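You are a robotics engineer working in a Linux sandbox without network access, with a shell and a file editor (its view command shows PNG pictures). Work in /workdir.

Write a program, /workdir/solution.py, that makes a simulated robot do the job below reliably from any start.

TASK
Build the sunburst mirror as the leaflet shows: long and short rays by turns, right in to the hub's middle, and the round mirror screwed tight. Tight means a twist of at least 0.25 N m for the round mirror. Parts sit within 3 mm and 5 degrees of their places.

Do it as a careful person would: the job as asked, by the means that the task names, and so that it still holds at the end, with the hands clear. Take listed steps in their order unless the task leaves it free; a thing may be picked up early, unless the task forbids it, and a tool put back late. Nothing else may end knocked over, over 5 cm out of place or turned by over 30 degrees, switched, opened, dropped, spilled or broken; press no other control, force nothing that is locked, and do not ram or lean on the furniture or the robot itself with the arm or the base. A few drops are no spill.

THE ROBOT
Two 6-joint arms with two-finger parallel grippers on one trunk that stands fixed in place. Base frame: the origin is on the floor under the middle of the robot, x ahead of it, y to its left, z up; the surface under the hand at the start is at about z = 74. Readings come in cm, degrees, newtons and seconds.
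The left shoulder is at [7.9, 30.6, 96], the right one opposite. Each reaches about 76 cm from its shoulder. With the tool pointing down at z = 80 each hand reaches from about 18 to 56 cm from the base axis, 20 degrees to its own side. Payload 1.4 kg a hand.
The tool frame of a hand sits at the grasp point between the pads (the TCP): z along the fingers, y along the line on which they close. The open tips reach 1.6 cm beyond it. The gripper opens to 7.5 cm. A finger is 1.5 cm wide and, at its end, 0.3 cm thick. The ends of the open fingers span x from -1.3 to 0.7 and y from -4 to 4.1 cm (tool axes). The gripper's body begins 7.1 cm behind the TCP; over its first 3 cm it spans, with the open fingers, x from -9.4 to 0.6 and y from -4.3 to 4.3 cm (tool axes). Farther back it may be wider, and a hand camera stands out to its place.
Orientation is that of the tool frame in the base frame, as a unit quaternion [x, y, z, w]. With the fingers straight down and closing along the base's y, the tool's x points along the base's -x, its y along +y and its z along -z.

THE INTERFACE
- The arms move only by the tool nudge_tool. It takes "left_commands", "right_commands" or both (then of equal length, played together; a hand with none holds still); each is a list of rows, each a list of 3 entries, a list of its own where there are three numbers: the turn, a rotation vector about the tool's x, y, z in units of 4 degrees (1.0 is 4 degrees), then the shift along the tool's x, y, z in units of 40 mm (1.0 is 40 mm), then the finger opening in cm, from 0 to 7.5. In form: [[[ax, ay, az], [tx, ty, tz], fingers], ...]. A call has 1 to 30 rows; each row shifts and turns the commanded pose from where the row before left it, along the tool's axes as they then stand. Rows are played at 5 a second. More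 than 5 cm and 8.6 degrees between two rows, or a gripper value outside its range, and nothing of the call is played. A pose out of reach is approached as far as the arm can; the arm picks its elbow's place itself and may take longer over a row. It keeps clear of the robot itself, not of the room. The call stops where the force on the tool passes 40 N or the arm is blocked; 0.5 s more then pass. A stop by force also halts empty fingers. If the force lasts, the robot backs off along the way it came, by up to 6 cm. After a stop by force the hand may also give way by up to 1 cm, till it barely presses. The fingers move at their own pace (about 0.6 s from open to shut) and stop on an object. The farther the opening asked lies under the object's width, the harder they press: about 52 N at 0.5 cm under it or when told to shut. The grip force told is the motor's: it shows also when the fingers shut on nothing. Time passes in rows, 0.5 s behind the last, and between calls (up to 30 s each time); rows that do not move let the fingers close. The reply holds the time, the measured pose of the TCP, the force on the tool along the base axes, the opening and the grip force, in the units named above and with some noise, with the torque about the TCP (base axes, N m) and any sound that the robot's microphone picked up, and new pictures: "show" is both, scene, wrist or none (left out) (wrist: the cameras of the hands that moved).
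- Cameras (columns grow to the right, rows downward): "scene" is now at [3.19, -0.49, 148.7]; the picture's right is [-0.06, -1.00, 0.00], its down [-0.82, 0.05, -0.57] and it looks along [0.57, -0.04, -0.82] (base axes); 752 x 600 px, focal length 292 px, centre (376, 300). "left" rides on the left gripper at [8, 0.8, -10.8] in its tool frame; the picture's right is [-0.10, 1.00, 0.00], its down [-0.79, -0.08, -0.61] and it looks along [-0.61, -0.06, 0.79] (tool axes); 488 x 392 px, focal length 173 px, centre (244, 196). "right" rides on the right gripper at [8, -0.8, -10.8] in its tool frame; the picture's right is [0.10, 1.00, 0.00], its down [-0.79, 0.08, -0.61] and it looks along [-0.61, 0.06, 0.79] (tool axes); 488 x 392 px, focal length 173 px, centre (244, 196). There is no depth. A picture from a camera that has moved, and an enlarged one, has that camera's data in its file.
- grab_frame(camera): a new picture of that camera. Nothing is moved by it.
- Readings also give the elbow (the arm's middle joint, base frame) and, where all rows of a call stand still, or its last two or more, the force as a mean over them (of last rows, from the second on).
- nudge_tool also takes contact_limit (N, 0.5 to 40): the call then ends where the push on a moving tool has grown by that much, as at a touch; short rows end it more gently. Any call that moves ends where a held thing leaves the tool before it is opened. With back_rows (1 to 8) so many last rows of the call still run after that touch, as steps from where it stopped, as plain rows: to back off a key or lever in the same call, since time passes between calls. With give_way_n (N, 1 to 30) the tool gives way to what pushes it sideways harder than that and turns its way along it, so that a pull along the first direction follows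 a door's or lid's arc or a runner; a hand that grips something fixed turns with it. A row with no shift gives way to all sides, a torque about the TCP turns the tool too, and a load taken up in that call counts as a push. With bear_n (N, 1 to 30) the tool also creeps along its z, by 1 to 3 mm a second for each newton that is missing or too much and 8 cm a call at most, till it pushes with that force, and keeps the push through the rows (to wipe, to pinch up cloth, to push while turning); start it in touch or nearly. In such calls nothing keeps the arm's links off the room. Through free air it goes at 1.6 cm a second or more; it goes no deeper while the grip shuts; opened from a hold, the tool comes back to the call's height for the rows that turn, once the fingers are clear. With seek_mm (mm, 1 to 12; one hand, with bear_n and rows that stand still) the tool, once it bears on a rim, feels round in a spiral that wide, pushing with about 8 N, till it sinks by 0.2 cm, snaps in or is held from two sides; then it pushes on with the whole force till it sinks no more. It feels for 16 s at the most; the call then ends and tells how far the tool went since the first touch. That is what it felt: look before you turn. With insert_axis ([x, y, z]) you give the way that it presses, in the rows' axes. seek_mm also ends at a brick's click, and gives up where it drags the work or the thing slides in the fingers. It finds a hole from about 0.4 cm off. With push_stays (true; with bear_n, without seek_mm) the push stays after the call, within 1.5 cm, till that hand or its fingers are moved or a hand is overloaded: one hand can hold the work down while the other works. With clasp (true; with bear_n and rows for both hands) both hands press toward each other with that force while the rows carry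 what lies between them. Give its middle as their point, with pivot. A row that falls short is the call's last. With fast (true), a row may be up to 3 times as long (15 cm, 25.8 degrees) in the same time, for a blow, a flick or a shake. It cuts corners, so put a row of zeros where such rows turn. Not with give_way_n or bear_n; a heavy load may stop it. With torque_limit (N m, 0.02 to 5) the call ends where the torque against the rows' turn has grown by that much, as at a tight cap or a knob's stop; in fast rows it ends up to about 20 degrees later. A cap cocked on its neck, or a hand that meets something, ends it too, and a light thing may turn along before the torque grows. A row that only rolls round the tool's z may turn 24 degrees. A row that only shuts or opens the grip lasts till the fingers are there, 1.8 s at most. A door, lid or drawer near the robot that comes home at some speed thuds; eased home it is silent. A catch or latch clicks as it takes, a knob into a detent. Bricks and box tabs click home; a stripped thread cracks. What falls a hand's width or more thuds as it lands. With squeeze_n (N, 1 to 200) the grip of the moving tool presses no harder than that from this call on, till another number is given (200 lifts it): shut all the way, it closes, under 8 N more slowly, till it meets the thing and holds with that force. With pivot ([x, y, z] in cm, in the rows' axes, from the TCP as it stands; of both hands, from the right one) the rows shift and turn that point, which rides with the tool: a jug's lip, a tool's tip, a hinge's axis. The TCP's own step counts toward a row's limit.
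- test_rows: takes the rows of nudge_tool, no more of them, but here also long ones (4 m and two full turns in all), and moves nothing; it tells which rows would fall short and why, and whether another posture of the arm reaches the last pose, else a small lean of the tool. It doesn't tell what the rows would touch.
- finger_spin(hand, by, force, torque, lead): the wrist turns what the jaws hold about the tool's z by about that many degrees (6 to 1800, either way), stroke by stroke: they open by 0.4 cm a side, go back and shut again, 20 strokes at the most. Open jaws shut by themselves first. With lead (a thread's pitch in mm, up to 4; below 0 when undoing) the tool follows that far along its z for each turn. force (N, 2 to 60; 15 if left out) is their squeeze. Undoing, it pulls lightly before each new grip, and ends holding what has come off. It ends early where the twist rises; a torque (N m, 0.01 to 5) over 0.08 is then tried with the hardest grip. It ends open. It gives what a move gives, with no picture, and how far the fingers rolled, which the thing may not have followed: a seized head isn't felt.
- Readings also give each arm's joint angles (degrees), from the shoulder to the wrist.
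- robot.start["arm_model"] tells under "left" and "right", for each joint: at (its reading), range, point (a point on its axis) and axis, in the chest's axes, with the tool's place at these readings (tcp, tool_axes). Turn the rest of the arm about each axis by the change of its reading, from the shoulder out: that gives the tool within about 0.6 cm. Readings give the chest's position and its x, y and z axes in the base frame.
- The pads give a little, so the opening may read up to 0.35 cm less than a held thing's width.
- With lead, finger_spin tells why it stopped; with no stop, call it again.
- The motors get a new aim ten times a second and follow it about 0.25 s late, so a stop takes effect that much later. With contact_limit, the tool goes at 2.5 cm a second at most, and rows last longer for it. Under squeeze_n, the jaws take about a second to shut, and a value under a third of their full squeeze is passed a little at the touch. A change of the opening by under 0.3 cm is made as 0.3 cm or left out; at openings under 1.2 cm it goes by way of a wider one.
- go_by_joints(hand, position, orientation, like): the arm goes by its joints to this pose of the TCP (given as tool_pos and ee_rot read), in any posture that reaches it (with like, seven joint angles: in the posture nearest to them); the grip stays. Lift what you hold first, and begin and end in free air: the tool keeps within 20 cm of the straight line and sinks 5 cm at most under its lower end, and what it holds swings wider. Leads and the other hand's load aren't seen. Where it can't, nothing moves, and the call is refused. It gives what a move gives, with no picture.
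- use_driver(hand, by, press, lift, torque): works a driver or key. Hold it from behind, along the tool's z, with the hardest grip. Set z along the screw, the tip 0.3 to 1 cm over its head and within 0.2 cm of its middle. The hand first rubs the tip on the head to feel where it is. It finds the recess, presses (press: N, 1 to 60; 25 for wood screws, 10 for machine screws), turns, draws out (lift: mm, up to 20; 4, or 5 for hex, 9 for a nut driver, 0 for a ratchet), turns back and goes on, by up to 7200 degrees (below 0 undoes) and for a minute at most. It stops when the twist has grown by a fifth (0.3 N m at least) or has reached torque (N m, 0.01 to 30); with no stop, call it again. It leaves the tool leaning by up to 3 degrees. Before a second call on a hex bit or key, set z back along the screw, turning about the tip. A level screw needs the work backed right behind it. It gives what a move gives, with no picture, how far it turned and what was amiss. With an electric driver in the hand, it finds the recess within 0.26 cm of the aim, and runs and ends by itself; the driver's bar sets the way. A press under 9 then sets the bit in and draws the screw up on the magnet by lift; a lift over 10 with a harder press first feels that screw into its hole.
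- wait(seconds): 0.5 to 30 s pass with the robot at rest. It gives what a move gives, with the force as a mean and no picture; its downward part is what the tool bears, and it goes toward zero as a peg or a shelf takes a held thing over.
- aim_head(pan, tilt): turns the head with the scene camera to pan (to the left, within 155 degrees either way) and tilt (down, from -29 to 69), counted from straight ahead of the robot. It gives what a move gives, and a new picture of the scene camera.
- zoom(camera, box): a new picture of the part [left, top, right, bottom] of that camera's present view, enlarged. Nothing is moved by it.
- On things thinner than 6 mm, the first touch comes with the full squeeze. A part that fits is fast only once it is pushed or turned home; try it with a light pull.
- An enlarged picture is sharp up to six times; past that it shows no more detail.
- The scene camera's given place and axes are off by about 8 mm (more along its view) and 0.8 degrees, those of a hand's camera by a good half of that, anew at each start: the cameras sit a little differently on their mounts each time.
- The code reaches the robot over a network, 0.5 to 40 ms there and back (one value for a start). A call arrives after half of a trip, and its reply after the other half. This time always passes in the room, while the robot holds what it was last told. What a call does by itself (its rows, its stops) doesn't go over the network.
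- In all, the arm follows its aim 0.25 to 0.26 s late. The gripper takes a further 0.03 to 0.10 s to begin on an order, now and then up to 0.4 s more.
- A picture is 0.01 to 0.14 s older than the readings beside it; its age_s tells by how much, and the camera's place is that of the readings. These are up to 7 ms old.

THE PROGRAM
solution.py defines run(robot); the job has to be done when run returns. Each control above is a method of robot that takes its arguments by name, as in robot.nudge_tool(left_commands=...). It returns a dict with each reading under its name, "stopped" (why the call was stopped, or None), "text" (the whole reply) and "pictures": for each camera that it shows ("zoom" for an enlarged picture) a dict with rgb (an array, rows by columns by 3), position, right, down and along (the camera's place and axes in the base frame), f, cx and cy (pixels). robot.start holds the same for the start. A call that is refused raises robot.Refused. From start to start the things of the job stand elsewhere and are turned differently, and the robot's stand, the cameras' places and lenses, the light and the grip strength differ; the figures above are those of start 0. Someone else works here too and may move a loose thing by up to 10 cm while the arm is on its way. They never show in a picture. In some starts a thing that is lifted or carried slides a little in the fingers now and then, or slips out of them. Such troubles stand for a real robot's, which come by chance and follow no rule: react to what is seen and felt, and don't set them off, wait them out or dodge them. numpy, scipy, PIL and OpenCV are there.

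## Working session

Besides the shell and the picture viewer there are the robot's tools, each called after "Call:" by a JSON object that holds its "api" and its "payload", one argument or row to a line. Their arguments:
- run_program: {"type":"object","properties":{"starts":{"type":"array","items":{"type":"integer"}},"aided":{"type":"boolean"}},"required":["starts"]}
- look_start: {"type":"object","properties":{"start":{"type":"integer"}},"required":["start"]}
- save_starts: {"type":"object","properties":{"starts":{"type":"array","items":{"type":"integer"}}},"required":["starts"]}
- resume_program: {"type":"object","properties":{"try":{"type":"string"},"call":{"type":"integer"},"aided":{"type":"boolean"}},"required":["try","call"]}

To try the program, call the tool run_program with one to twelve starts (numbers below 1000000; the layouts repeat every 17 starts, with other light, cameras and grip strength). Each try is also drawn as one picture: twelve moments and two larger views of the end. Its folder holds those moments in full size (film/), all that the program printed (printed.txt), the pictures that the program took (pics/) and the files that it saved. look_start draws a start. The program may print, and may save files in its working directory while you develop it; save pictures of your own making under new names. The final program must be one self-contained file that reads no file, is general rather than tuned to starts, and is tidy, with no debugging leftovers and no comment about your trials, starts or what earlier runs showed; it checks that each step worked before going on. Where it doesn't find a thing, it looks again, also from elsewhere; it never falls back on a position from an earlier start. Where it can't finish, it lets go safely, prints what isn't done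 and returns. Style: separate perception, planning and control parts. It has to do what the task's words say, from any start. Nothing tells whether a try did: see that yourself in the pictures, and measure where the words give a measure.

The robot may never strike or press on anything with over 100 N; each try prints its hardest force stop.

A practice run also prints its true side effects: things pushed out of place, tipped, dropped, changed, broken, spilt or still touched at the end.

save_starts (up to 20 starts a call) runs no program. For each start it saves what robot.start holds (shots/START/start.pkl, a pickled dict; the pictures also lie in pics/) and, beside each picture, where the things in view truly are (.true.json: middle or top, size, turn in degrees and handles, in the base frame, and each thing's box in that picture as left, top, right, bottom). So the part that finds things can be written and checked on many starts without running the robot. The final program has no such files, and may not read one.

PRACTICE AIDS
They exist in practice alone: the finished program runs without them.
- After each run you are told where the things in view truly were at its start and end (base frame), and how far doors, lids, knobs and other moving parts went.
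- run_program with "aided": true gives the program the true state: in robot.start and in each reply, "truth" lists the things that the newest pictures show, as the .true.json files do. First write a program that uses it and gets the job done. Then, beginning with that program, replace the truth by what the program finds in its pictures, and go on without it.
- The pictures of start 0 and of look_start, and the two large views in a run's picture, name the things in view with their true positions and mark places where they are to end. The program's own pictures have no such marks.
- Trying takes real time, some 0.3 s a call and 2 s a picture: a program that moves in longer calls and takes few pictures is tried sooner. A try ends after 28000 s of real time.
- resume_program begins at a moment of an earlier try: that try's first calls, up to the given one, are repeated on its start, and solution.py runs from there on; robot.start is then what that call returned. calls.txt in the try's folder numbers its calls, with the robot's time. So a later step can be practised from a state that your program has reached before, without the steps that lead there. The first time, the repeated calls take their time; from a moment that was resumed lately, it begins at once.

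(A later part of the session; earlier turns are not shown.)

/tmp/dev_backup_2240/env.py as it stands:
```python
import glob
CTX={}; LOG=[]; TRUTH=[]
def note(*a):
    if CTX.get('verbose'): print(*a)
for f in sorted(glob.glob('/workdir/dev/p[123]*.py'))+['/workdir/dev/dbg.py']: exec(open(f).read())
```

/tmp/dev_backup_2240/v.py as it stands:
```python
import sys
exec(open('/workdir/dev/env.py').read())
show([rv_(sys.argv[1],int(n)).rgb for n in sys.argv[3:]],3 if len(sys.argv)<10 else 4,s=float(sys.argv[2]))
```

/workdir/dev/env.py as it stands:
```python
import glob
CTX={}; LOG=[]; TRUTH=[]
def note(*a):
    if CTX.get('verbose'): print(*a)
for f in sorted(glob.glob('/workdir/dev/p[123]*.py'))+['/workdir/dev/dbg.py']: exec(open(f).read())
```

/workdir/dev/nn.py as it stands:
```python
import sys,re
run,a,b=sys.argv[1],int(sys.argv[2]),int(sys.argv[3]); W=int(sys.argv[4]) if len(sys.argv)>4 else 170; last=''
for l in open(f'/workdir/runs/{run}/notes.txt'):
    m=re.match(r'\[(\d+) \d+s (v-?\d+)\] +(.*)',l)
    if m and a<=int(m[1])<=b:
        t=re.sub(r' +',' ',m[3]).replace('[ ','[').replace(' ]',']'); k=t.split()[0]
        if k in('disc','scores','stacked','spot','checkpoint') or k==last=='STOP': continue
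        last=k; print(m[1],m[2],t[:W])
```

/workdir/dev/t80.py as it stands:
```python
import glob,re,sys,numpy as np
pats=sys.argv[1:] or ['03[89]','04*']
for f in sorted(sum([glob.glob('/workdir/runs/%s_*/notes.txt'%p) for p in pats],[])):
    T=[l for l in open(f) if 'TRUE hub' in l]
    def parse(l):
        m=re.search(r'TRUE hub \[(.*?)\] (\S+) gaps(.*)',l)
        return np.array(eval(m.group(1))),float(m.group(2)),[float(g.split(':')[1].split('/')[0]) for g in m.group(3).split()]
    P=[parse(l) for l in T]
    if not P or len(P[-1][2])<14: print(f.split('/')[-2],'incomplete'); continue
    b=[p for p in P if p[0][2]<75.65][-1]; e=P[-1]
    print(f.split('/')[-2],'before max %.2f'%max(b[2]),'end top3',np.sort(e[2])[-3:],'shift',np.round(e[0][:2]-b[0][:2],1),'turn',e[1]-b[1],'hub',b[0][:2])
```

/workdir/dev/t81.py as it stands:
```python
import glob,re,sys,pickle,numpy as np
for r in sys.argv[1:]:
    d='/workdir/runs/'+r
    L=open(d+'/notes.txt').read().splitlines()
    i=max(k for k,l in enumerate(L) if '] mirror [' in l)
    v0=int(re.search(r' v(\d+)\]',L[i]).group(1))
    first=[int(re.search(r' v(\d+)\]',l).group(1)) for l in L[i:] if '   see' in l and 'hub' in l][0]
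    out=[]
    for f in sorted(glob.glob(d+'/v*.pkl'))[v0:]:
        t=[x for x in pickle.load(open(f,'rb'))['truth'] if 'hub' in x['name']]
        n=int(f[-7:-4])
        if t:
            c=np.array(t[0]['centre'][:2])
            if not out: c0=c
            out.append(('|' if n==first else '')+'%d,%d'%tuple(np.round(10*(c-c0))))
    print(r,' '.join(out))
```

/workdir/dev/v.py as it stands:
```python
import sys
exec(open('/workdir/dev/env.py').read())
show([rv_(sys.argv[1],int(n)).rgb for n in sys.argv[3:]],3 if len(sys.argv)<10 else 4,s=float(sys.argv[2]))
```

Call:
{"api": "run_program", "payload": {
  "starts": [65,60,56,61,63,66,67,68,69,70,71,54],
  "aided": true
}}

```text
start 65: the program ran to its end; ended at 1416 s after 894 calls; force stops 0; side effects: none; picture: runs/045_start65/film.png
truly, at the start (base frame, cm): slotted hub middle [51.2, 13.1, 75.6], turned 35.0 degrees; long ray middle [32.9, 42.3, 76.0], turned -83.0 degrees; short ray middle [33.7, -0.9, 75.0], turned -160.0 degrees; long ray middle [37.7, 40.5, 76.0], turned 89.0 degrees; short ray middle [35.7, -12.2, 76.0], turned -91.0 degrees; long ray middle [42.1, 40.4, 76.0], turned 89.0 degrees; short ray middle [40.0, -12.3, 76.0], turned -91.0 degrees; long ray middle [46.4, 40.4, 76.0], turned 89.0 degrees; short ray middle [44.4, -12.3, 76.0], turned -91.0 degrees; long ray middle [50.8, 40.3, 76.0], turned 89.0 degrees; short ray middle [48.7, -12.4, 76.0], turned -91.0 degrees; long ray middle [55.1, 40.2, 76.0], turned 89.0 degrees; short ray middle [53.1, -12.4, 76.0], turned -91.0 degrees; long ray middle [59.5, 40.2, 76.0], turned 89.0 degrees; short ray middle [68.8, -14.0, 75.0], turned -79.0 degrees; pearl rimmed plate middle [41.6, -25.3, 75.5],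 turned -7.0 degrees
truly, at the end (base frame, cm): slotted hub middle [40.0, 11.6, 75.7], turned 26.0 degrees; long ray middle [30.1, 11.5, 75.2], turned -178.0 degrees; short ray middle [38.1, 19.6, 75.2], turned 105.0 degrees; long ray middle [42.1, 21.3, 75.2], turned 79.0 degrees; short ray middle [48.2, 11.7, 75.2], turned 2.0 degrees; long ray middle [48.9, 16.1, 75.2], turned 28.0 degrees; short ray middle [45.1, 18.2, 75.2], turned 53.0 degrees; long ray middle [34.0, 3.8, 75.2], turned -127.0 degrees; short ray middle [45.2, 5.3, 75.2], turned -50.0 degrees; long ray middle [42.4, 2.0, 75.2], turned -75.0 degrees; short ray middle [32.7, 8.0, 75.2], turned -153.0 degrees; long ray middle [49.0, 7.4, 75.2], turned -24.0 degrees; short ray middle [32.6, 15.1, 75.2], turned 156.0 degrees; long ray middle [33.8, 19.3, 75.2], turned 130.0 degrees; short ray middle [38.3, 3.6, 75.2], turned -101.0 degrees; pearl rimmed plate middle [40.1, 11.6, 76.5], turned -27.0 degrees
Looking again: the fingers missed a short ray.
Looking again: the fingers missed a short ray.
Looking again: a short ray had to be drawn nearer.
Done: the sunburst mirror is built and screwed tight.

start 60: the program ran to its end; ended at 1400 s after 872 calls; force stops 0; side effects: none; picture: runs/045_start60/film.png
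truly, at the start (base frame, cm): slotted hub middle [57.5, 9.9, 75.6], turned 5.0 degrees; long ray middle [36.0, 36.7, 76.0], turned 72.0 degrees; short ray middle [43.2, -4.7, 75.0], turned -140.0 degrees; long ray middle [41.6, 35.4, 76.0], turned 90.0 degrees; short ray middle [41.7, -16.4, 76.0], turned -90.0 degrees; long ray middle [46.0, 35.4, 76.0], turned 90.0 degrees; short ray middle [46.0, -16.4, 76.0], turned -90.0 degrees; long ray middle [50.3, 35.4, 76.0], turned 90.0 degrees; short ray middle [50.4, -16.4, 76.0], turned -90.0 degrees; long ray middle [54.7, 35.4, 76.0], turned 90.0 degrees; short ray middle [54.7, -16.4, 76.0], turned -90.0 degrees; long ray middle [59.0, 35.4, 76.0], turned 90.0 degrees; short ray middle [59.1, -16.4, 76.0], turned -90.0 degrees; long ray middle [63.4, 35.4, 76.0], turned 90.0 degrees; short ray middle [60.4, -27.3, 75.8], turned -14.0 degrees; pearl rimmed plate middle [47.8, -30.8, 75.5], turned -90.0 degrees
truly, at the end (base frame, cm): slotted hub middle [45.4, 6.9, 75.7], turned 1.0 degrees; long ray middle [54.3, 11.4, 75.2], turned 28.0 degrees; short ray middle [43.5, 14.9, 75.2], turned 104.0 degrees; long ray middle [39.1, 14.5, 75.2], turned 131.0 degrees; short ray middle [50.4, 13.4, 75.2], turned 53.0 degrees; long ray middle [35.5, 6.8, 75.2], turned -178.0 degrees; short ray middle [50.6, 0.6, 75.2], turned -49.0 degrees; long ray middle [47.4, 16.6, 75.2], turned 79.0 degrees; short ray middle [53.6, 7.1, 75.2], turned 2.0 degrees; long ray middle [39.4, -1.0, 75.2], turned -126.0 degrees; short ray middle [43.7, -1.1, 75.2], turned -101.0 degrees; long ray middle [47.9, -2.8, 75.2], turned -75.0 degrees; short ray middle [38.1, 3.2, 75.2], turned -152.0 degrees; long ray middle [54.4, 2.8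, 75.2], turned -24.0 degrees; short ray middle [38.0, 10.3, 75.2], turned 156.0 degrees; pearl rimmed plate middle [45.3, 6.9, 76.5], turned -116.0 degrees
Looking again: a ray isn't in its slot.
Done: the sunburst mirror is built and screwed tight.

start 56: the program ran to its end; ended at 1374 s after 861 calls; force stops 0; side effects: none; picture: runs/045_start56/film.png
truly, at the start (base frame, cm): slotted hub middle [46.2, -5.6, 75.6], turned 26.0 degrees; long ray middle [27.6, 29.0, 76.0], turned 87.0 degrees; short ray middle [27.3, -26.4, 76.0], turned -90.0 degrees; long ray middle [31.9, 28.8, 76.0], turned 87.0 degrees; short ray middle [26.8, -17.1, 75.0], turned -10.0 degrees; long ray middle [36.2, 28.6, 76.0], turned 87.0 degrees; short ray middle [36.0, -26.4, 76.0], turned -90.0 degrees; long ray middle [40.6, 28.4, 76.0], turned 87.0 degrees; short ray middle [40.3, -26.4, 76.0], turned -90.0 degrees; long ray middle [44.9, 28.2, 76.0], turned 87.0 degrees; short ray middle [44.7, -26.4, 76.0], turned -90.0 degrees; long ray middle [49.3, 27.9, 76.0], turned 87.0 degrees; short ray middle [51.3, -36.8, 75.8], turned 102.0 degrees; long ray middle [62.7, 26.3, 74.9], turned -30.0 degrees; short ray middle [53.4, -26.4, 76.0], turned -90.0 degrees; pearl rimmed plate middle [37.8, -40.8, 75.5], turned -90.0 degrees
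truly, at the end (base frame, cm): slotted hub middle [40.0, 0.0, 75.7], turned 23.0 degrees; long ray middle [49.9, -0.3, 75.2], turned -1.0 degrees; short ray middle [31.8, 0.3, 75.2], turned 179.0 degrees; long ray middle [31.2, 4.6, 75.2], turned 153.0 degrees; short ray middle [41.5, -8.0, 75.2], turned -79.0 degrees; long ray middle [30.9, -3.9, 75.2], turned -156.0 degrees; short ray middle [35.1, 6.6, 75.2], turned 128.0 degrees; long ray middle [37.4, -9.5, 75.2], turned -104.0 degrees; short ray middle [42.1, 7.9, 75.2], turned 76.0 degrees; long ray middle [38.1, 9.7, 75.2], turned 102.0 degrees; short ray middle [47.2, -3.8, 75.2], turned -27.0 degrees; long ray middle [46.4, 7.6, 75.2], turned 50.0 degrees; short ray middle [34.6, -6.2, 75.2], turned -130.0 degrees; long ray middle [45.9, -7.9, 75.2], turned -52.0 degrees; short ray middle [47.6, 3.4, 75.2], turned 25.0 degrees; pearl rimmed plate middle [39.9, 0.0, 76.5], turned -33.0 degrees
Done: the sunburst mirror is built and screwed tight.

start 61: the program ran to its end; ended at 1141 s after 717 calls; force stops 0; side effects: none; picture: runs/045_start61/film.png
truly, at the start (base frame, cm): slotted hub middle [34.6, 9.5, 75.6], turned -177.0 degrees; long ray middle [22.5, 36.3, 76.0], turned 94.0 degrees; short ray middle [21.0, -6.3, 75.0], turned 31.0 degrees; long ray middle [26.9, 36.5, 76.0], turned 94.0 degrees; short ray middle [26.2, -17.2, 76.0], turned -89.0 degrees; long ray middle [31.2, 36.8, 76.0], turned 94.0 degrees; short ray middle [30.6, -17.1, 76.0], turned -89.0 degrees; long ray middle [35.6, 37.1, 76.0], turned 94.0 degrees; short ray middle [34.9, -17.0, 76.0], turned -89.0 degrees; long ray middle [39.9, 37.4, 76.0], turned 94.0 degrees; short ray middle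 [39.3, -16.9, 76.0], turned -89.0 degrees; long ray middle [44.3, 37.6, 76.0], turned 94.0 degrees; short ray middle [43.6, -16.8, 76.0], turned -89.0 degrees; long ray middle [48.6, 37.9, 76.0], turned 94.0 degrees; short ray middle [48.0, -16.7, 76.0], turned -89.0 degrees; pearl rimmed plate middle [39.0, -30.5, 75.5], turned 94.0 degrees
truly, at the end (base frame, cm): slotted hub middle [35.2, 6.0, 75.7], turned 180.0 degrees; long ray middle [44.2, 1.8, 75.2], turned -24.0 degrees; short ray middle [33.3, 14.0, 75.2], turned 104.0 degrees; long ray middle [25.4, 5.9, 75.2], turned -179.0 degrees; short ray middle [43.4, 6.0, 75.2], turned 1.0 degrees; long ray middle [29.1, -1.8, 75.2], turned -127.0 degrees; short ray middle [40.3, 12.4, 75.2], turned 53.0 degrees; long ray middle [37.3, 15.6, 75.2], turned 79.0 degrees; short ray middle [40.3, -0.5, 75.2], turned -52.0 degrees; long ray middle [29.0, 13.7, 75.2], turned 129.0 degrees; short ray middle [33.3, -2.0, 75.2], turned -104.0 degrees; long ray middle [37.4, -3.7, 75.2], turned -77.0 degrees; short ray middle [27.8, 9.5, 75.2], turned 156.0 degrees; long ray middle [44.1, 10.4, 75.2], turned 27.0 degrees; short ray middle [27.9, 2.4, 75.2], turned -153.0 degrees; pearl rimmed plate middle [35.3, 5.9, 76.5], turned 119.0 degrees
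Done: the sunburst mirror is built and screwed tight.

start 63: the program ran to its end; ended at 1226 s after 785 calls; force stops 0; side effects: none; picture: runs/045_start63/film.png
truly, at the start (base frame, cm): slotted hub middle [37.8, -3.8, 75.6], turned -172.0 degrees; long ray middle [28.4, 29.8, 76.0], turned 98.0 degrees; short ray middle [23.7, -27.5, 75.5], turned -58.0 degrees; long ray middle [32.7, 30.4, 76.0], turned 98.0 degrees; short ray middle [31.0, -21.2, 76.0], turned -90.0 degrees; long ray middle [37.0, 31.0, 76.0], turned 98.0 degrees; short ray middle [35.3, -21.2, 76.0], turned -90.0 degrees; long ray middle [41.3, 31.6, 76.0], turned 98.0 degrees; short ray middle [39.7, -21.2, 76.0], turned -90.0 degrees; long ray middle [45.6, 32.2, 76.0], turned 98.0 degrees; short ray middle [44.0, -21.2, 76.0], turned -90.0 degrees; long ray middle [49.9, 32.8, 76.0], turned 98.0 degrees; short ray middle [48.4, -21.2, 76.0], turned -90.0 degrees; long ray middle [54.2, 33.4, 76.0], turned 98.0 degrees; short ray middle [61.2, -22.8, 75.0], turned -176.0 degrees; pearl rimmed plate middle [37.2, -35.6, 75.5], turned -90.0 degrees
truly, at the end (base frame, cm): slotted hub middle [38.1, 1.8, 75.7], turned -174.0 degrees; long ray middle [28.7, 4.9, 75.2], turned 162.0 degrees; short ray middle [40.8, -6.0, 75.2], turned -70.0 degrees; long ray middle [34.8, 11.1, 75.2], turned 110.0 degrees; short ray middle [30.0, 0.8, 75.2], turned -172.0 degrees; long ray middle [29.8, -3.6, 75.2], turned -146.0 degrees; short ray middle [45.8, -0.9, 75.2], turned -18.0 degrees; long ray middle [37.1, -8.1, 75.2], turned -95.0 degrees; short ray middle [32.3, 7.6, 75.2], turned 136.0 degrees; long ray middle [47.9, 2.9, 75.2], turned 7.0 degrees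; short ray middle [45.0, 6.2, 75.2], turned 34.0 degrees; long ray middle [43.2, 10.2, 75.2], turned 59.0 degrees; short ray middle [39.0, 9.9, 75.2], turned 85.0 degrees; long ray middle [45.2, -5.2, 75.2], turned -43.0 degrees; short ray middle [33.8, -5.2, 75.2], turned -121.0 degrees; pearl rimmed plate middle [38.0, 1.8, 76.5], turned -43.0 degrees
Done: the sunburst mirror is built and screwed tight.

start 66: the program ran to its end; ended at 1469 s after 893 calls; force stops 0; side effects: none; picture: runs/045_start66/film.png
truly, at the start (base frame, cm): slotted hub middle [36.0, 3.5, 75.6], turned -155.0 degrees; long ray middle [19.9, 31.6, 75.6], turned 110.0 degrees; short ray middle [22.3, -26.4, 76.0], turned -90.0 degrees; long ray middle [26.6, 25.4, 76.0], turned 90.0 degrees; short ray middle [26.6, -26.4, 76.0], turned -90.0 degrees; long ray middle [31.0, 25.4, 76.0], turned 90.0 degrees; short ray middle [31.0, -26.4, 76.0], turned -90.0 degrees; long ray middle [35.3, 25.4, 76.0], turned 90.0 degrees; short ray middle [35.3, -26.4, 76.0], turned -90.0 degrees; long ray middle [39.7, 25.4, 76.0], turned 90.0 degrees; short ray middle [39.7, -26.4, 76.0], turned -90.0 degrees; long ray middle [44.0, 25.4, 76.0], turned 90.0 degrees; short ray middle [44.0, -26.4, 76.0], turned -90.0 degrees; long ray middle [58.4, 35.1, 74.9], turned -66.0 degrees; short ray middle [62.7, -28.8, 75.0], turned 42.0 degrees; pearl rimmed plate middle [32.8, -40.8, 75.5], turned -90.0 degrees
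truly, at the end (base frame, cm): slotted hub middle [36.2, 0.3, 75.7], turned -157.0 degrees; long ray middle [38.7, 9.8, 75.2], turned 76.0 degrees; short ray middle [34.1, -7.6, 75.2], turned -104.0 degrees; long ray middle [30.3, 8.2, 75.2], turned 127.0 degrees; short ray middle [28.7, -3.0, 75.2], turned -155.0 degrees; long ray middle [29.8, -7.2, 75.2], turned -130.0 degrees; short ray middle [44.4, 0.0, 75.2], turned -1.0 degrees; long ray middle [45.3, 4.2, 75.2], turned 24.0 degrees; short ray middle [41.0, -6.3, 75.2], turned -52.0 degrees; long ray middle [45.0, -4.3, 75.2], turned -27.0 degrees; short ray middle [29.0, 4.2, 75.2], turned 153.0 degrees; long ray middle [26.3, 0.6, 75.2], turned 179.0 degrees; short ray middle [34.8, 8.3, 75.2], turned 100.0 degrees; long ray middle [38.1, -9.4, 75.2], turned -78.0 degrees; short ray middle [41.6, 6.5, 75.2], turned 50.0 degrees; pearl rimmed plate middle [36.1, 0.2, 76.5], turned -25.0 degrees
Looking again: a ray won't go into its slot.
Looking again: a short ray isn't where it was seen.
Done: the sunburst mirror is built and screwed tight.

start 67: the program ran to its end; ended at 1241 s after 769 calls; force stops 0; side effects: none; picture: runs/045_start67/film.png
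truly, at the start (base frame, cm): slotted hub middle [39.6, 12.4, 75.6], turned 101.0 degrees; long ray middle [27.3, 35.4, 76.0], turned 90.0 degrees; short ray middle [26.7, -12.5, 76.0], turned 107.0 degrees; long ray middle [31.6, 35.4, 76.0], turned 90.0 degrees; short ray middle [31.7, -16.4, 76.0], turned -90.0 degrees; long ray middle [36.0, 35.4, 76.0], turned 90.0 degrees; short ray middle [32.7, -6.3, 75.0], turned 69.0 degrees; long ray middle [40.3, 35.4, 76.0], turned 90.0 degrees; short ray middle [40.4, -16.4, 76.0], turned -90.0 degrees; long ray middle [44.7, 35.4, 76.0], turned 90.0 degrees; short ray middle [44.7, -16.4, 76.0], turned -90.0 degrees; long ray middle [49.0, 35.4, 76.0], turned 90.0 degrees; short ray middle [49.1, -16.4, 76.0], turned -90.0 degrees; short ray middle [53.4, -16.4, 76.0], turned -90.0 degrees; pearl rimmed plate middle [32.2, -31.5, 75.5], turned 45.0 degrees; round mirror middle [33.2, 51.5, 75.5], turned 179.0 degrees
truly, at the end (base frame, cm): slotted hub middle [36.1, 6.5, 75.7], turned 97.0 degrees; long ray middle [26.3, 7.4, 75.2], turned 176.0 degrees; short ray middle [35.0, 14.6, 75.2], turned 99.0 degrees; long ray middle [37.4, -3.3, 75.2], turned -82.0 degrees; short ray middle [41.8, 12.5, 75.2], turned 47.0 degrees; long ray middle [44.7, 1.5, 75.2], turned -29.0 degrees; short ray middle [44.3, 5.8, 75.2], turned -4.0 degrees; long ray middle [39.1, 15.9, 75.2], turned 73.0 degrees; short ray middle [29.0, 10.7, 75.2], turned 150.0 degrees; long ray middle [29.4, -0.7, 75.2], turned -132.0 degrees; short ray middle [28.5, 3.6, 75.2], turned -158.0 degrees; long ray middle [45.4, 10.1, 75.2], turned 22.0 degrees; short ray middle [33.6, -1.3, 75.2], turned -107.0 degrees; long ray middle [30.6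, 14.8, 75.2], turned 124.0 degrees; short ray middle [40.7, -0.3, 75.2], turned -56.0 degrees; pearl rimmed plate middle [36.1, 6.5, 76.5], turned 111.0 degrees
Done: the sunburst mirror is built and screwed tight.

start 68: the program ran to its end; ended at 1357 s after 813 calls; force stops 0; side effects: none; picture: runs/045_start68/film.png
truly, at the start (base frame, cm): slotted hub middle [42.0, -12.9, 75.6], turned 119.0 degrees; long ray middle [28.3, 27.4, 76.0], turned 77.0 degrees; short ray middle [23.0, -28.4, 75.0], turned 88.0 degrees; long ray middle [32.6, 26.4, 76.0], turned 77.0 degrees; short ray middle [31.6, -31.4, 76.0], turned -90.0 degrees; long ray middle [36.8, 25.4, 76.0], turned 77.0 degrees; short ray middle [36.0, -31.4, 76.0], turned -90.0 degrees; long ray middle [41.0, 24.4, 76.0], turned 77.0 degrees; short ray middle [40.3, -31.4, 76.0], turned -90.0 degrees; long ray middle [45.3, 23.5, 76.0], turned 77.0 degrees; short ray middle [44.7, -31.4, 76.0], turned -90.0 degrees; long ray middle [49.5, 22.5, 76.0], turned 77.0 degrees; short ray middle [49.0, -31.4, 76.0], turned -90.0 degrees; long ray middle [53.7, 21.5, 76.0], turned 77.0 degrees; short ray middle [53.4, -31.4, 76.0], turned -90.0 degrees; pearl rimmed plate middle [28.7, -45.8, 75.5], turned 2.0 degrees
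truly, at the end (base frame, cm): slotted hub middle [36.5, -2.3, 75.7], turned 114.0 degrees; long ray middle [28.7, -8.4, 75.2], turned -141.0 degrees; short ray middle [32.7, -9.6, 75.2], turned -117.0 degrees; long ray middle [36.2, -12.2, 75.2], turned -92.0 degrees; short ray middle [44.4, -4.3, 75.2], turned -13.0 degrees; long ray middle [32.3, 6.6, 75.2], turned 116.0 degrees; short ray middle [36.6, 5.9, 75.2], turned 90.0 degrees; long ray middle [26.9, 0.0, 75.2], turned 167.0 degrees; short ray middle [39.8, -9.8, 75.2], turned -65.0 degrees; long ray middle [46.2, -0.2, 75.2], turned 13.0 degrees; short ray middle [28.5, -4.0, 75.2], turned -167.0 degrees; long ray middle [44.1, -8.6, 75.2], turned -39.0 degrees; short ray middle [30.2, 2.9, 75.2], turned 142.0 degrees; long ray middle [41.0, 6.5, 75.2], turned 64.0 degrees; short ray middle [43.0, 2.7, 75.2], turned 39.0 degrees; pearl rimmed plate middle [36.4, -2.4, 76.5], turned 81.0 degrees
Looking again: the hub or the held ray isn't seen.
Done: the sunburst mirror is built and screwed tight.

start 69: the program ran to its end; ended at 1283 s after 799 calls; force stops 0; side effects: none; picture: runs/045_start69/film.png
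truly, at the start (base frame, cm): slotted hub middle [39.7, 8.7, 75.6], turned 61.0 degrees; long ray middle [26.8, 33.7, 76.0], turned 86.0 degrees; short ray middle [26.4, -21.3, 76.0], turned -92.0 degrees; long ray middle [31.2, 33.4, 76.0], turned 86.0 degrees; short ray middle [31.1, -16.5, 75.8], turned 96.0 degrees; long ray middle [35.5, 33.1, 76.0], turned 86.0 degrees; short ray middle [35.1, -21.6, 76.0], turned -92.0 degrees; long ray middle [39.8, 32.7, 76.0], turned 86.0 degrees; short ray middle [39.5, -21.7, 76.0], turned -92.0 degrees; long ray middle [44.2, 32.4, 76.0], turned 86.0 degrees; short ray middle [43.8, -21.9, 76.0], turned -92.0 degrees; long ray middle [48.5, 32.1, 76.0], turned 86.0 degrees; short ray middle [48.2, -22.0, 76.0], turned -92.0 degrees; long ray middle [53.7, 35.1, 75.9], turned -90.0 degrees; short ray middle [52.5, -22.2, 76.0], turned -92.0 degrees; pearl rimmed plate middle [36.4, -36.0, 75.5], turned -92.0 degrees
truly, at the end (base frame, cm): slotted hub middle [38.6, 3.4, 75.7], turned 52.0 degrees; long ray middle [44.5, 11.3, 75.2], turned 54.0 degrees; short ray middle [30.4, 3.2, 75.2], turned -177.0 degrees; long ray middle [29.6, 7.4, 75.2], turned 157.0 degrees; short ray middle [45.9, 7.2, 75.2], turned 28.0 degrees; long ray middle [48.5, 3.7, 75.2], turned 2.0 degrees; short ray middle [33.3, 9.6, 75.2], turned 131.0 degrees; long ray middle [45.0, -4.2, 75.2], turned -49.0 degrees; short ray middle [40.6, -4.5, 75.2], turned -74.0 degrees; long ray middle [36.7, -6.3, 75.2], turned -100.0 degrees; short ray middle [33.7, -3.1, 75.2], turned -126.0 degrees; long ray middle [29.8, -1.2, 75.2], turned -152.0 degrees; short ray middle [46.1, 0.0, 75.2], turned -23.0 degrees; long ray middle [36.1, 12.9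, 75.2], turned 105.0 degrees; short ray middle [40.2, 11.4, 75.2], turned 80.0 degrees; pearl rimmed plate middle [38.6, 3.5, 76.5], turned -40.0 degrees
Done: the sunburst mirror is built and screwed tight.

start 70: the program ran to its end; ended at 1385 s after 870 calls; force stops 0; side effects: none; picture: runs/045_start70/film.png
truly, at the start (base frame, cm): slotted hub middle [32.3, -6.3, 75.6], turned 31.0 degrees; long ray middle [21.3, 29.0, 75.8], turned -85.0 degrees; short ray middle [20.8, -26.7, 76.0], turned -92.0 degrees; long ray middle [25.9, 25.1, 76.0], turned 95.0 degrees; short ray middle [25.1, -26.9, 76.0], turned -92.0 degrees; long ray middle [30.2, 25.4, 76.0], turned 95.0 degrees; short ray middle [29.5, -27.0, 76.0], turned -92.0 degrees; long ray middle [34.6, 25.8, 76.0], turned 95.0 degrees; short ray middle [33.8, -27.2, 76.0], turned -92.0 degrees; long ray middle [38.9, 26.2, 76.0], turned 95.0 degrees; short ray middle [38.2, -27.3, 76.0], turned -92.0 degrees; long ray middle [43.2, 26.6, 76.0], turned 95.0 degrees; short ray middle [42.5, -27.5, 76.0], turned -92.0 degrees; long ray middle [54.0, 26.5, 74.9], turned 87.0 degrees; short ray middle [59.8, -28.7, 75.0], turned 48.0 degrees; pearl rimmed plate middle [33.9, -41.9, 75.5], turned -2.0 degrees
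truly, at the end (base frame, cm): slotted hub middle [36.5, -2.0, 75.7], turned 27.0 degrees; long ray middle [30.7, -10.0, 75.2], turned -125.0 degrees; short ray middle [29.3, -5.9, 75.2], turned -151.0 degrees; long ray middle [39.1, -11.6, 75.2], turned -74.0 degrees; short ray middle [35.0, -10.1, 75.2], turned -100.0 degrees; long ray middle [45.3, 2.7, 75.2], turned 29.0 degrees; short ray middle [34.4, 5.9, 75.2], turned 106.0 degrees; long ray middle [38.3, 7.7, 75.2], turned 80.0 degrees; short ray middle [44.7, -1.7, 75.2], turned 3.0 degrees; long ray middle [30.0, 5.4, 75.2], turned 132.0 degrees; short ray middle [29.0, 1.2, 75.2], turned 158.0 degrees; long ray middle [26.7, -2.5, 75.2], turned -177.0 degrees; short ray middle [41.9, -8.3, 75.2], turned -48.0 degrees; long ray middle [45.6, -6.0, 75.2], turned -23.0 degrees; short ray middle [41.5, 4.6, 75.2], turned 55.0 degrees; pearl rimmed plate middle [36.6, -2.1, 76.5], turned 62.0 degrees
Looking again: a ray has come down beside its slot.
Done: the sunburst mirror is built and screwed tight.

start 71: the program ran to its end; ended at 1202 s after 722 calls; force stops 0; side effects: none; picture: runs/045_start71/film.png
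truly, at the start (base frame, cm): slotted hub middle [43.9, 10.4, 75.6], turned -73.0 degrees; long ray middle [28.2, 37.5, 76.0], turned 92.0 degrees; short ray middle [30.3, 3.8, 75.0], turned -84.0 degrees; long ray middle [32.6, 37.6, 76.0], turned 92.0 degrees; short ray middle [31.6, -16.4, 76.0], turned -90.0 degrees; long ray middle [36.9, 37.8, 76.0], turned 92.0 degrees; short ray middle [36.0, -16.4, 76.0], turned -90.0 degrees; long ray middle [41.2, 38.0, 76.0], turned 92.0 degrees; short ray middle [40.3, -16.4, 76.0], turned -90.0 degrees; long ray middle [45.6, 38.2, 76.0], turned 92.0 degrees; short ray middle [48.4, -6.3, 75.0], turned 110.0 degrees; long ray middle [49.9, 38.3, 76.0], turned 92.0 degrees; short ray middle [49.0, -16.4, 76.0], turned -90.0 degrees; long ray middle [54.3, 38.5, 76.0], turned 92.0 degrees; short ray middle [53.4, -16.4, 76.0], turned -90.0 degrees; pearl rimmed plate middle [32.7, -31.7, 75.5], turned -161.0 degrees
truly, at the end (base frame, cm): slotted hub middle [36.0, 6.8, 75.7], turned -74.0 degrees; long ray middle [26.2, 6.2, 75.2], turned -175.0 degrees; short ray middle [40.7, 13.5, 75.2], turned 56.0 degrees; long ray middle [29.4, 14.2, 75.2], turned 133.0 degrees; short ray middle [44.2, 7.3, 75.2], turned 5.0 degrees; long ray middle [30.3, -1.2, 75.2], turned -125.0 degrees; short ray middle [28.9, 2.9, 75.2], turned -150.0 degrees; long ray middle [45.2, 3.1, 75.2], turned -21.0 degrees; short ray middle [28.5, 10.0, 75.2], turned 159.0 degrees; long ray middle [37.6, 16.6, 75.2], turned 82.0 degrees; short ray middle [33.7, 14.7, 75.2], turned 107.0 degrees; long ray middle [44.7, 11.7, 75.2], turned 30.0 degrees; short ray middle [34.7, -1.2, 75.2], turned -98.0 degrees; long ray middle [38.8, -2.6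, 75.2], turned -73.0 degrees; short ray middle [41.5, 0.7, 75.2], turned -47.0 degrees; pearl rimmed plate middle [36.0, 6.8, 76.5], turned -83.0 degrees
Done: the sunburst mirror is built and screwed tight.

start 54: the program ran to its end; ended at 1292 s after 812 calls; force stops 0; side effects: none; picture: runs/045_start54/film.png
truly, at the start (base frame, cm): slotted hub middle [43.9, 10.4, 75.6], turned -73.0 degrees; long ray middle [28.2, 37.5, 76.0], turned 92.0 degrees; short ray middle [30.3, 3.9, 75.0], turned -84.0 degrees; long ray middle [32.5, 37.7, 76.0], turned 92.0 degrees; short ray middle [31.7, -16.4, 76.0], turned -90.0 degrees; long ray middle [36.9, 37.8, 76.0], turned 92.0 degrees; short ray middle [36.0, -16.4, 76.0], turned -90.0 degrees; long ray middle [41.2, 38.0, 76.0], turned 92.0 degrees; short ray middle [40.4, -16.4, 76.0], turned -90.0 degrees; long ray middle [45.6, 38.2, 76.0], turned 92.0 degrees; short ray middle [48.4, -6.3, 75.0], turned 110.0 degrees; long ray middle [49.9, 38.3, 76.0], turned 92.0 degrees; short ray middle [49.1, -16.4, 76.0], turned -90.0 degrees; long ray middle [54.3, 38.5, 76.0], turned 92.0 degrees; short ray middle [53.4, -16.4, 76.0], turned -90.0 degrees; pearl rimmed plate middle [32.7, -31.7, 75.5], turned -161.0 degrees
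truly, at the end (base frame, cm): slotted hub middle [36.2, 7.0, 75.7], turned -76.0 degrees; long ray middle [44.9, 11.7, 75.2], turned 29.0 degrees; short ray middle [41.1, 13.6, 75.2], turned 54.0 degrees; long ray middle [45.3, 3.1, 75.2], turned -22.0 degrees; short ray middle [44.5, 7.4, 75.2], turned 3.0 degrees; long ray middle [26.3, 6.6, 75.2], turned -177.0 degrees; short ray middle [28.7, 10.3, 75.2], turned 158.0 degrees; long ray middle [38.8, -2.5, 75.2], turned -74.0 degrees; short ray middle [28.9, 3.2, 75.2], turned -151.0 degrees; long ray middle [38.0, 16.8, 75.2], turned 81.0 degrees; short ray middle [34.1, 14.9, 75.2], turned 106.0 degrees; long ray middle [30.3, -0.9, 75.2], turned -126.0 degrees; short ray middle [34.7, -1.0, 75.2], turned -100.0 degrees; long ray middle [29.7, 14.5, 75.2], turned 132.0 degrees; short ray middle [41.6, 0.8, 75.2], turned -48.0 degrees; pearl rimmed plate middle [36.2, 6.9, 76.5], turned -135.0 degrees
Done: the sunburst mirror is built and screwed tight.
```

```bash
cd /workdir/dev; python3 t80.py 045; python3 t81.py 045_start65 045_start60 045_start69 045_start61; grep -H TROUBLE ../runs/045_*/notes.txt | cut -c9-140
```

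```text
045_start54 before max 0.12 end top3 [0.03 0.06 0.11] shift [-0.2 -0.1] turn -2.0 hub [36.4  7.1]
045_start56 before max 0.10 end top3 [0.03 0.04 0.13] shift [-0.2  0.1] turn -3.0 hub [40.2 -0.1]
045_start60 before max 0.25 end top3 [0.02 0.07 0.12] shift [-0.2 -0.2] turn -3.0 hub [45.6  7.1]
045_start61 before max 0.12 end top3 [0.03 0.05 0.06] shift [-0.1  0. ] turn 357.0 hub [35.3  6. ]
045_start63 before max 0.16 end top3 [0.05 0.05 0.07] shift [0.2 0.3] turn -4.0 hub [37.9  1.5]
045_start65 before max 0.14 end top3 [0.03 0.07 0.14] shift [-0.6  0.2] turn -9.0 hub [40.6 11.4]
045_start66 before max 0.07 end top3 [0.01 0.02 0.03] shift [-0.1  0. ] turn -2.0 hub [36.3  0.3]
045_start67 before max 0.08 end top3 [0.06 0.07 0.08] shift [0.  0.1] turn -4.0 hub [36.1  6.4]
045_start68 before max 0.14 end top3 [0.   0.02 0.03] shift [-0.1  0.1] turn -3.0 hub [36.6 -2.4]
045_start69 before max 0.17 end top3 [0.03 0.03 0.04] shift [0.1 0.4] turn -8.0 hub [38.5  3. ]
045_start70 before max 0.12 end top3 [0.08 0.08 0.1 ] shift [-0.4  0.2] turn -3.0 hub [36.9 -2.2]
045_start71 before max 0.08 end top3 [0.03 0.03 0.08] shift [-0.2 -0.2] turn -3.0 hub [36.2  7. ]
045_start65 0,0 0,0 0,0 0,0 0,0 0,0 0,0 0,0 0,-1 1,0 |-3,3 -4,3 -4,2 -4,2 -5,2 -5,2 -5,2 -6,2 -6,2 -6,2 -6,2 -6,2 -6,2 -6,2
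045_start60 0,0 0,0 0,0 0,0 0,0 0,0 0,0 |0,0 0,0 0,-1 -1,-1 -1,-1 -1,-2 -2,-2 -2,-2 -2,-2 -2,-2 -2,-2 -2,-2 -2,-2 -2,-2
045_start69 0,0 0,0 0,0 0,0 0,0 -1,1 |-1,1 0,5 0,5 1,4 1,4 1,4 1,4 1,4 1,4 1,4 1,4 1,4 1,4 1,4
045_start61 0,0 0,0 0,0 0,0 0,0 |0,0 0,0 -1,0 -1,0 -1,0 -1,0 0,0 -1,0 -1,0 -1,0 -1,0 -1,0 -1,0 -1,0 -1,0 -1,0
045_start60/notes.txt:[593 1015s v163] TROUBLE a ray isn't in its slot 
045_start65/notes.txt:[62 127s v30] TROUBLE the fingers missed a short ray 
045_start65/notes.txt:[518 874s v148] TROUBLE the fingers missed a short ray 
045_start65/notes.txt:[540 912s v154] TROUBLE a short ray had to be drawn nearer 
045_start66/notes.txt:[303 489s v87] TROUBLE a ray won't go into its slot 
045_start66/notes.txt:[520 828s v142] TROUBLE a short ray isn't where it was seen 
045_start68/notes.txt:[140 282s v64] TROUBLE the hub or the held ray isn't seen 
045_start70/notes.txt:[235 404s v83] TROUBLE a ray has come down beside its slot 
```

```bash
cd /workdir/dev; F='grep -v -E " seat |TRUE|check"'; python3 nn.py 045_start60 555 600 200 | grep -v -E ' seat |check' | cut -c1-200 | tail -32; echo; python3 nn.py 045_start66 245 304 150 | grep -v -E ' seat |TRUE|check' | tail -36
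```

```text
561 v156 PUSH 2 0.26 left False 1.09 [-0.3 0.01 0.03 -0.11 0.91 -0.03]
575 v157 PUSH 6 0.16 right False 1.09 [-0.17 -0.01 0.1 0.03 0.29 0.]
593 v163 TROUBLE a ray isn't in its slot 
600 v168 hub [45.69 6.67 73.73 -0.41 -0.53 2.6] 0.86 1132
600 v168 SURVEY 13 [] {'long': 0, 'short': 1, 'plate': 1, 'mirror': 1} amiss []
600 v168 TRUE hub [45.7, 7.0, 75.6] 3.00 gaps 29:0.04 106:0.12 133:0.01 55:-0.02 -176:0.02 -47:-0.06 80:0.05 5:-0.37/75.8/16 -124:0.03 -99:0.00 -73:0.13 -151:0.04 -22:-0.08 157:-0.05
600 v168 SLOT 0 short 2.61

248 v74 width 1.08 [0.11 -0.06 -0.04 0.14 -0.01 -0.18] -21.00 3.60 24.43
251 v75 held [-0. -0.01 0.04 0.02 0.4 -0.25] 0.95 41 hub [-0.17 -0.11 0.11 -0.44 -0.14 0.03] 0.84 345
251 v75 off [0.68 -0.14 2.62 0.6 -0.23 -0.27] [0.82 0.82 0.74]
256 v75 RESTS 0.25
257 v76 held [-0. 0. 0.08 -0.02 -0.31 -0.05] 0.95 40 hub [0.1 0.15 -0.02 -0.09 0.01 0.16] 0.83 332
257 v76 off [0.3 -0.16 1.48 -0.05 0.03 -0.12] [0.37 0.24 0.74]
264 v76 RESTS 0.50
265 v77 held [-0. -0.01 0.02 -0.02 -0.07 0.12] 0.93 40 hub [-0.04 -0.03 0.02 -0.09 0.1 -0.11] 0.85 352
265 v77 off [0.6 -0.46 1.42 0.04 0.25 0.41] [0.66 -0.09 0.74]
269 v78 held [-0. -0.01 0.03 -0.01 -0.06 0.04] 0.93 40 hub [0.04 0. 0.02 -0.11 -0.06 0.05] 0.83 343
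269 v78 off [0.73 -0.36 1.61 0.55 -0.28 -0.13] [0.8 0.11 0.74]
271 v79 held [0.01 -0.01 0.02 -0.02 -0.1 0.07] 0.95 40 hub [-0.01 -0.03 -0. -0.04 0.04 0.02] 0.84 345
271 v79 off [0.79 -0.41 1.57 0.54 -0.58 0.12] [0.86 0.03 0.74]
274 v79 RESTS 0.70
275 v80 held [0.01 -0.02 0.1 0.02 0.08 0.1] 1.00 42 hub [-0.15 -0.04 -0.11 0.09 0.07 -0.24] 0.81 342
275 v80 off [0.59 -0.31 1.28 2.38 2.7 1.31] [0.62 -0.02 0.74]
278 v81 held [0.02 -0.03 0.05 -0.04 -0.2 0.27] 1.00 42 hub [0.07 -0.02 0.13 -0.05 -0.02 0.11] 0.83 333
278 v81 off [0.86 -0.49 1.5 0.11 -0.41 0.24] [0.92 -0.08 0.74]
281 v81 RESTS 0.70
282 v82 held [0.05 -0.02 0.1 0.01 0.99 0.02] 0.95 42 hub [-0.09 -0.02 -0.09 0.05 0.11 -0.06] 0.82 325
282 v82 off [0.75 -0.31 1.01 1.78 3.3 0.93] [0.77 -0.16 0.74]
286 v83 held [0.06 -0.02 0.1 0.02 0.37 0.05] 0.95 40 hub [0.17 0.07 0.06 -0.05 -0.11 0.22] 0.82 294
286 v83 off [0.68 -0.48 1.65 0.08 -1.04 -0.] [0.76 0. 0.74]
290 v84 held [0.1 0. 0.07 -0.01 0.17 -0.05] 0.71 30 hub [-0.22 -0.09 -0.09 0.07 0.1 -0.34] 0.80 309
290 v84 off [0.75 -0.12 0.73 2.24 0.96 0.93] [0.75 -0.13 0.74]
294 v85 held [0.11 0.01 0.05 -0.03 0.15 -0.02] 0.68 28 hub [-0.01 -0.04 0.04 0.08 -0. 0.05] 0.80 315
294 v85 off [0.68 -0.1 0.65 2.98 2.78 1.69] [0.68 -0.15 0.74]
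300 v86 held [0.1 -0.02 0.1 -0.02 0.27 0.03] 0.90 36 hub [0.13 -0.03 0.07 -0.15 -0.14 0.06] 0.82 331
300 v86 off [0.7 -0.48 1.7 0.49 0.65 -0.14] [0.78 0.03 0.74]
303 v87 held [0.11 -0.01 0.06 -0.01 0.13 0.11] 0.71 29 hub [-0.1 0.05 -0.06 0.05 0.07 -0.04] 0.77 302
303 v87 TROUBLE a ray won't go into its slot 
304 v87 lay long [34.99 53.78 74.59 -1.65 -2.86 -59.98] 6.31
```

```bash
cd /workdir/dev; python3 nn.py 045_start68 120 141 170 | grep -v -E ' seat |TRUE|check' | tail -12; echo; python3 nn.py 045_start70 205 236 170 | grep -v -E ' seat |TRUE|check' | tail -16; echo; python3 nn.py 045_start65 52 63 170 | grep -v -E ' seat |TRUE|check' | tail -5;  python3 nn.py 045_start65 505 541 170 | grep -v -E ' seat |TRUE|check' | tail -12
```

```text
120 v60 long [48.86 16.1 76.] ('left', False, 8.0, 0.0) 0.00 0.00 3.60 0.20
121 v61 see [1.28 0.02 0.31 -0.45 -0.14 -2.01] 0.62 57 pitch -0.1 true tilt 0 dz 0.33
122 v61 long [49.11 17.36 76.31] ('left', False, 8.0, 0.0) 0.00 0.00 3.60 5.20
123 v62 see [0.56 0.09 0.02 0.62 -0.41 0.06] 0.60 62 pitch -0.6 true tilt 0 dz 0.39
127 v62 width 1.09 [0.17 -0.03 -0.09 0.15 0.13 -0.06] 0.00 3.60 5.20
131 v63 held [-0.69 0.17 -1.02 0.1 -11.85 -0.25] 0.61 37 hub [-0.1 -0.13 -0.1 0.01 0.11 -0.29] 0.94 117
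131 v63 off [-0.47 0.03 1.6 -0. -11.83 -0.04] [-0.56 -0.35 0.74]
140 v64 held [-0.1 0.04 -0.02 0.01 0. -0.38] 0.46 26 hub [0.04 0.1 0.05 -0.09 0.15 0.16] 0.99 111
140 v64 TROUBLE the hub or the held ray isn't seen 
141 v64 lay long [41.09 43.22 74.59 3.3 -1.91 119.96] 0.71

205 v78 held [0.05 0.06 0.07 0.25 0.88 -0.04] 0.64 39 hub [-0.23 -0.06 0.01 -0.22 0.18 0.05] 0.84 340
206 v78 off [0.63 -0.23 2.23 -0.52 -0.24 -0.18] [1. -0.86 0.74]
211 v79 held [1.71 0.02 -0.69 0.08 -0.05 0.29] 0.78 46 hub [0.2 0.26 -0.04 -0.08 -0.02 0.23] 0.85 201
211 v79 off [2.42 0.45 0.54 -0.33 -0.42 0.2] [2.37 0.55 0.74]
220 v80 held [1.47 0.06 -1.1 0.5 -3.38 0.03] 0.80 46 hub [-0.04 0. -0.04 0.05 -0.02 -0.07] 0.81 226
220 v80 off [0.24 0.25 0.88 1.96 -2.65 -0.14] [0.28 0.19 0.74]
224 v81 held [1.46 0.06 -1.12 0.89 -4.86 -0.1] 0.78 45 hub [-0.06 -0.11 -0.02 0.07 -0.02 -0.13] 0.80 234
224 v81 off [0.33 0.15 1.21 1.09 -2.45 -0.01] [0.46 -0.05 0.74]
226 v82 held [1.79 -0.03 0.31 -0.18 8.99 0.71] 0.84 49 hub [0.01 0.1 -0.06 -0.01 0.05 0.02] 0.85 208
226 v82 off [1.06 -0.44 1.3 -1.62 10.27 0.77] [1.22 -0.69 0.74]
235 v83 held [1.6 0.04 -0.89 0.03 -1.21 0.18] 0.84 48 hub [0.01 -0.08 0.04 -0.11 0.05 -0.08] 0.88 227
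235 v83 in [-0.18 -0.24 0.12 2.11 -3.59 -0.07]
235 v83 in [-0.18 -0.24 0.42 2.11 -3.59 -0.07]
235 v83 in [-0.18 -0.24 0.72 2.11 -3.59 -0.07]
235 v83 TROUBLE a ray has come down beside its slot 
236 v83 lay long [38.98 46.47 74.59 3.3 -1.91 119.96] 2.83

54 v29 SURVEY 0 [] {'long': 7, 'short': 7, 'plate': 1, 'mirror': 1} amiss []
56 v29 short [37.25 0.52 74.56] ('left', False, -10.0, 0.0) 0.00 0.00 3.60 0.31
57 v30 see [0.23 -0.1 -0.46 -0.83 -0.15 -0.35] 0.81 63 pitch -5.0 true tilt 5 dz -0.50
62 v30 width 2.21 [0.03 -0.13 -0.05 -0.04 0.11 0.07] 0.00 3.60 5.31
62 v30 TROUBLE the fingers missed a short ray 
509 v147 short [67.04 -9.75 74.56] ('right', False, 8.0, 0.0) 28.00 0.00 2.60 12.38
510 v148 see [0.38 0.4 -0.28 0.49 -0.81 -3.02] 0.91 97 pitch -5.7 true tilt 5 dz -0.25
518 v148 width 0.00 [-0.46 1.6 -0.76 -2.07 0.11 0.74] 28.00 3.60 16.88
518 v148 TROUBLE the fingers missed a short ray 
528 v153 hub [40.27 11.46 73.49 -0.13 -0.09 9.] 0.82 1089
528 v153 SURVEY 13 [] {'long': 0, 'short': 1, 'plate': 1, 'mirror': 1} amiss []
528 v153 rake short [70.07 -14.08 74.99] right [71.88 -13.29 75.92 -116.95 85.06 -30.96] 40.00 [64.57 -15.08 76.19 -132.2 95.24 -16.79] 20.00
531 v154 see [0.49 0.27 -0.05 0.48 0.61 -1.12] 0.81 74 pitch -4.3 true tilt 90 dz -0.13
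540 v154 TROUBLE a short ray had to be drawn nearer 
```

```bash
cd /workdir/dev; grep -n 'SLOT 0 short' ../runs/045_start60/notes.txt | cut -c1-80; awk '/SLOT 0 short/{c++} c==1{print}' ../runs/045_start60/notes.txt | head -22 | grep -v ' seat ' | cut -c1-210; grep -E 'GAPS' ../runs/045_start60/notes.txt | cut -c1-160; python3 v.py 045_start66 1 76 80 84
```

```text
341:[515 877s v143] SLOT 0 short 2.66
431:[600 1023s v168] SLOT 0 short 2.61
[515 877s v143] SLOT 0 short 2.66
[517 888s v143] short [ 49.89 -12.46  76.  ] ('left', False, 31.0, 0.0) 21.00 0.00 3.60 11.88
[518 888s v144]   see [ 0.16  0.18 -0.21 -0.55 -0.21 -2.49] 0.86 89 pitch -0.2 true tilt 0 dz -0.19
[522 893s v144]   width 1.06 [-0.26  0.41 -0.37 -0.33 -0.48  0.08] 21.00 3.60 16.83
[525 900s v145]    held [ 0.34 -0.13 -0.13 -0.32 -0.63 -0.19] 0.92 42 hub [-0.04  0.22 -0.07 -0.   -0.33  0.31] 0.93 412
[525 900s v145]      off [ 0.43 -0.08  2.41  0.2   0.22 -0.36] [-0.12  0.28  0.74]
[528 902s v146]    held [ 0.06 -0.01 -0.04 -0.21 -0.11 -0.15] 0.95 45 hub [ 0.01 -0.03  0.06  0.07 -0.13 -0.08] 0.94 429
[528 902s v146]      off [ 0.58 -0.07  0.93 -0.31 -0.09 -0.27] [ 0.52 -0.03  0.74]
[530 904s v147]    held [0.05 0.01 0.11 0.03 0.68 0.32] 0.90 43 hub [-0.07  0.02 -0.08  0.04  0.11  0.05] 0.95 425
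[530 904s v147]      off [0.47 0.02 0.6  0.11 1.09 0.2 ] [ 0.52 -0.01  0.74]
[533 907s v148]    held [ 0.29  0.01  0.14 -0.05  2.1   0.61] 0.73 33 hub [-0.02 -0.04 -0.03 -0.17 -0.02 -0.08] 0.95 434
[533 907s v148]      in [0.73 0.01 0.41 0.13 2.58 0.52]
[535 912s v148]      end [ 0.38 -0.13  0.43 -0.79 -1.38  0.38]
[542 924s v149]    check [ 0.13 -0.18 -0.17 -0.31 -0.4  -0.21] 0.82 1017
[542 924s v149] TRUE hub [45.7, 7.0, 75.6] 3.00 gaps 29:0.04 106:0.12 133:0.01 56:0.29 -176:0.02 -47:-0.06 80:0.05 5:-0.37/75.8/16 -124:0.03 -99:0.00 -73:0.13 -151:0.04 -22:-0.08 157:0.14
[542 924s v149] checkpoint 542
[546 924s v153]   disc plate [ 47.25 -31.5 ] 0.9075428 0.89 0.40
[547 924s v154]   hub [45.68  6.67 73.72 -0.37 -0.58  2.64] 0.83 1129
[547 924s v154]     stacked plate [ 0.   -0.01  1.8   0.35  0.47  0.  ] 0.22 49
[547 924s v154]   disc plate [ 47.25 -31.5 ] 0.9075428 0.89 0.40
[547 924s v154]   disc mirror [43.5  51.75] 0.44490355 0.82 12.56
[548 924s v155] GAPS [-0.26  0.06  0.26 -0.02  0.12 -0.01  0.16 -0.    0.06  0.07  0.04  0.08 -0.01 -0.03] [2, 6]
[630 1065s v179] GAPS [-0.09  0.08 -0.03 -0.02  0.08  0.01  0.04  0.01  0.03  0.07  0.08  0.15  0.06  0.04] []
[691 1134s v192] GAPS [-0.11  0.06 -0.02 -0.01  0.1  -0.    0.11 -0.03  0.01  0.02  0.01  0.06 -0.04 -0.08] []
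```

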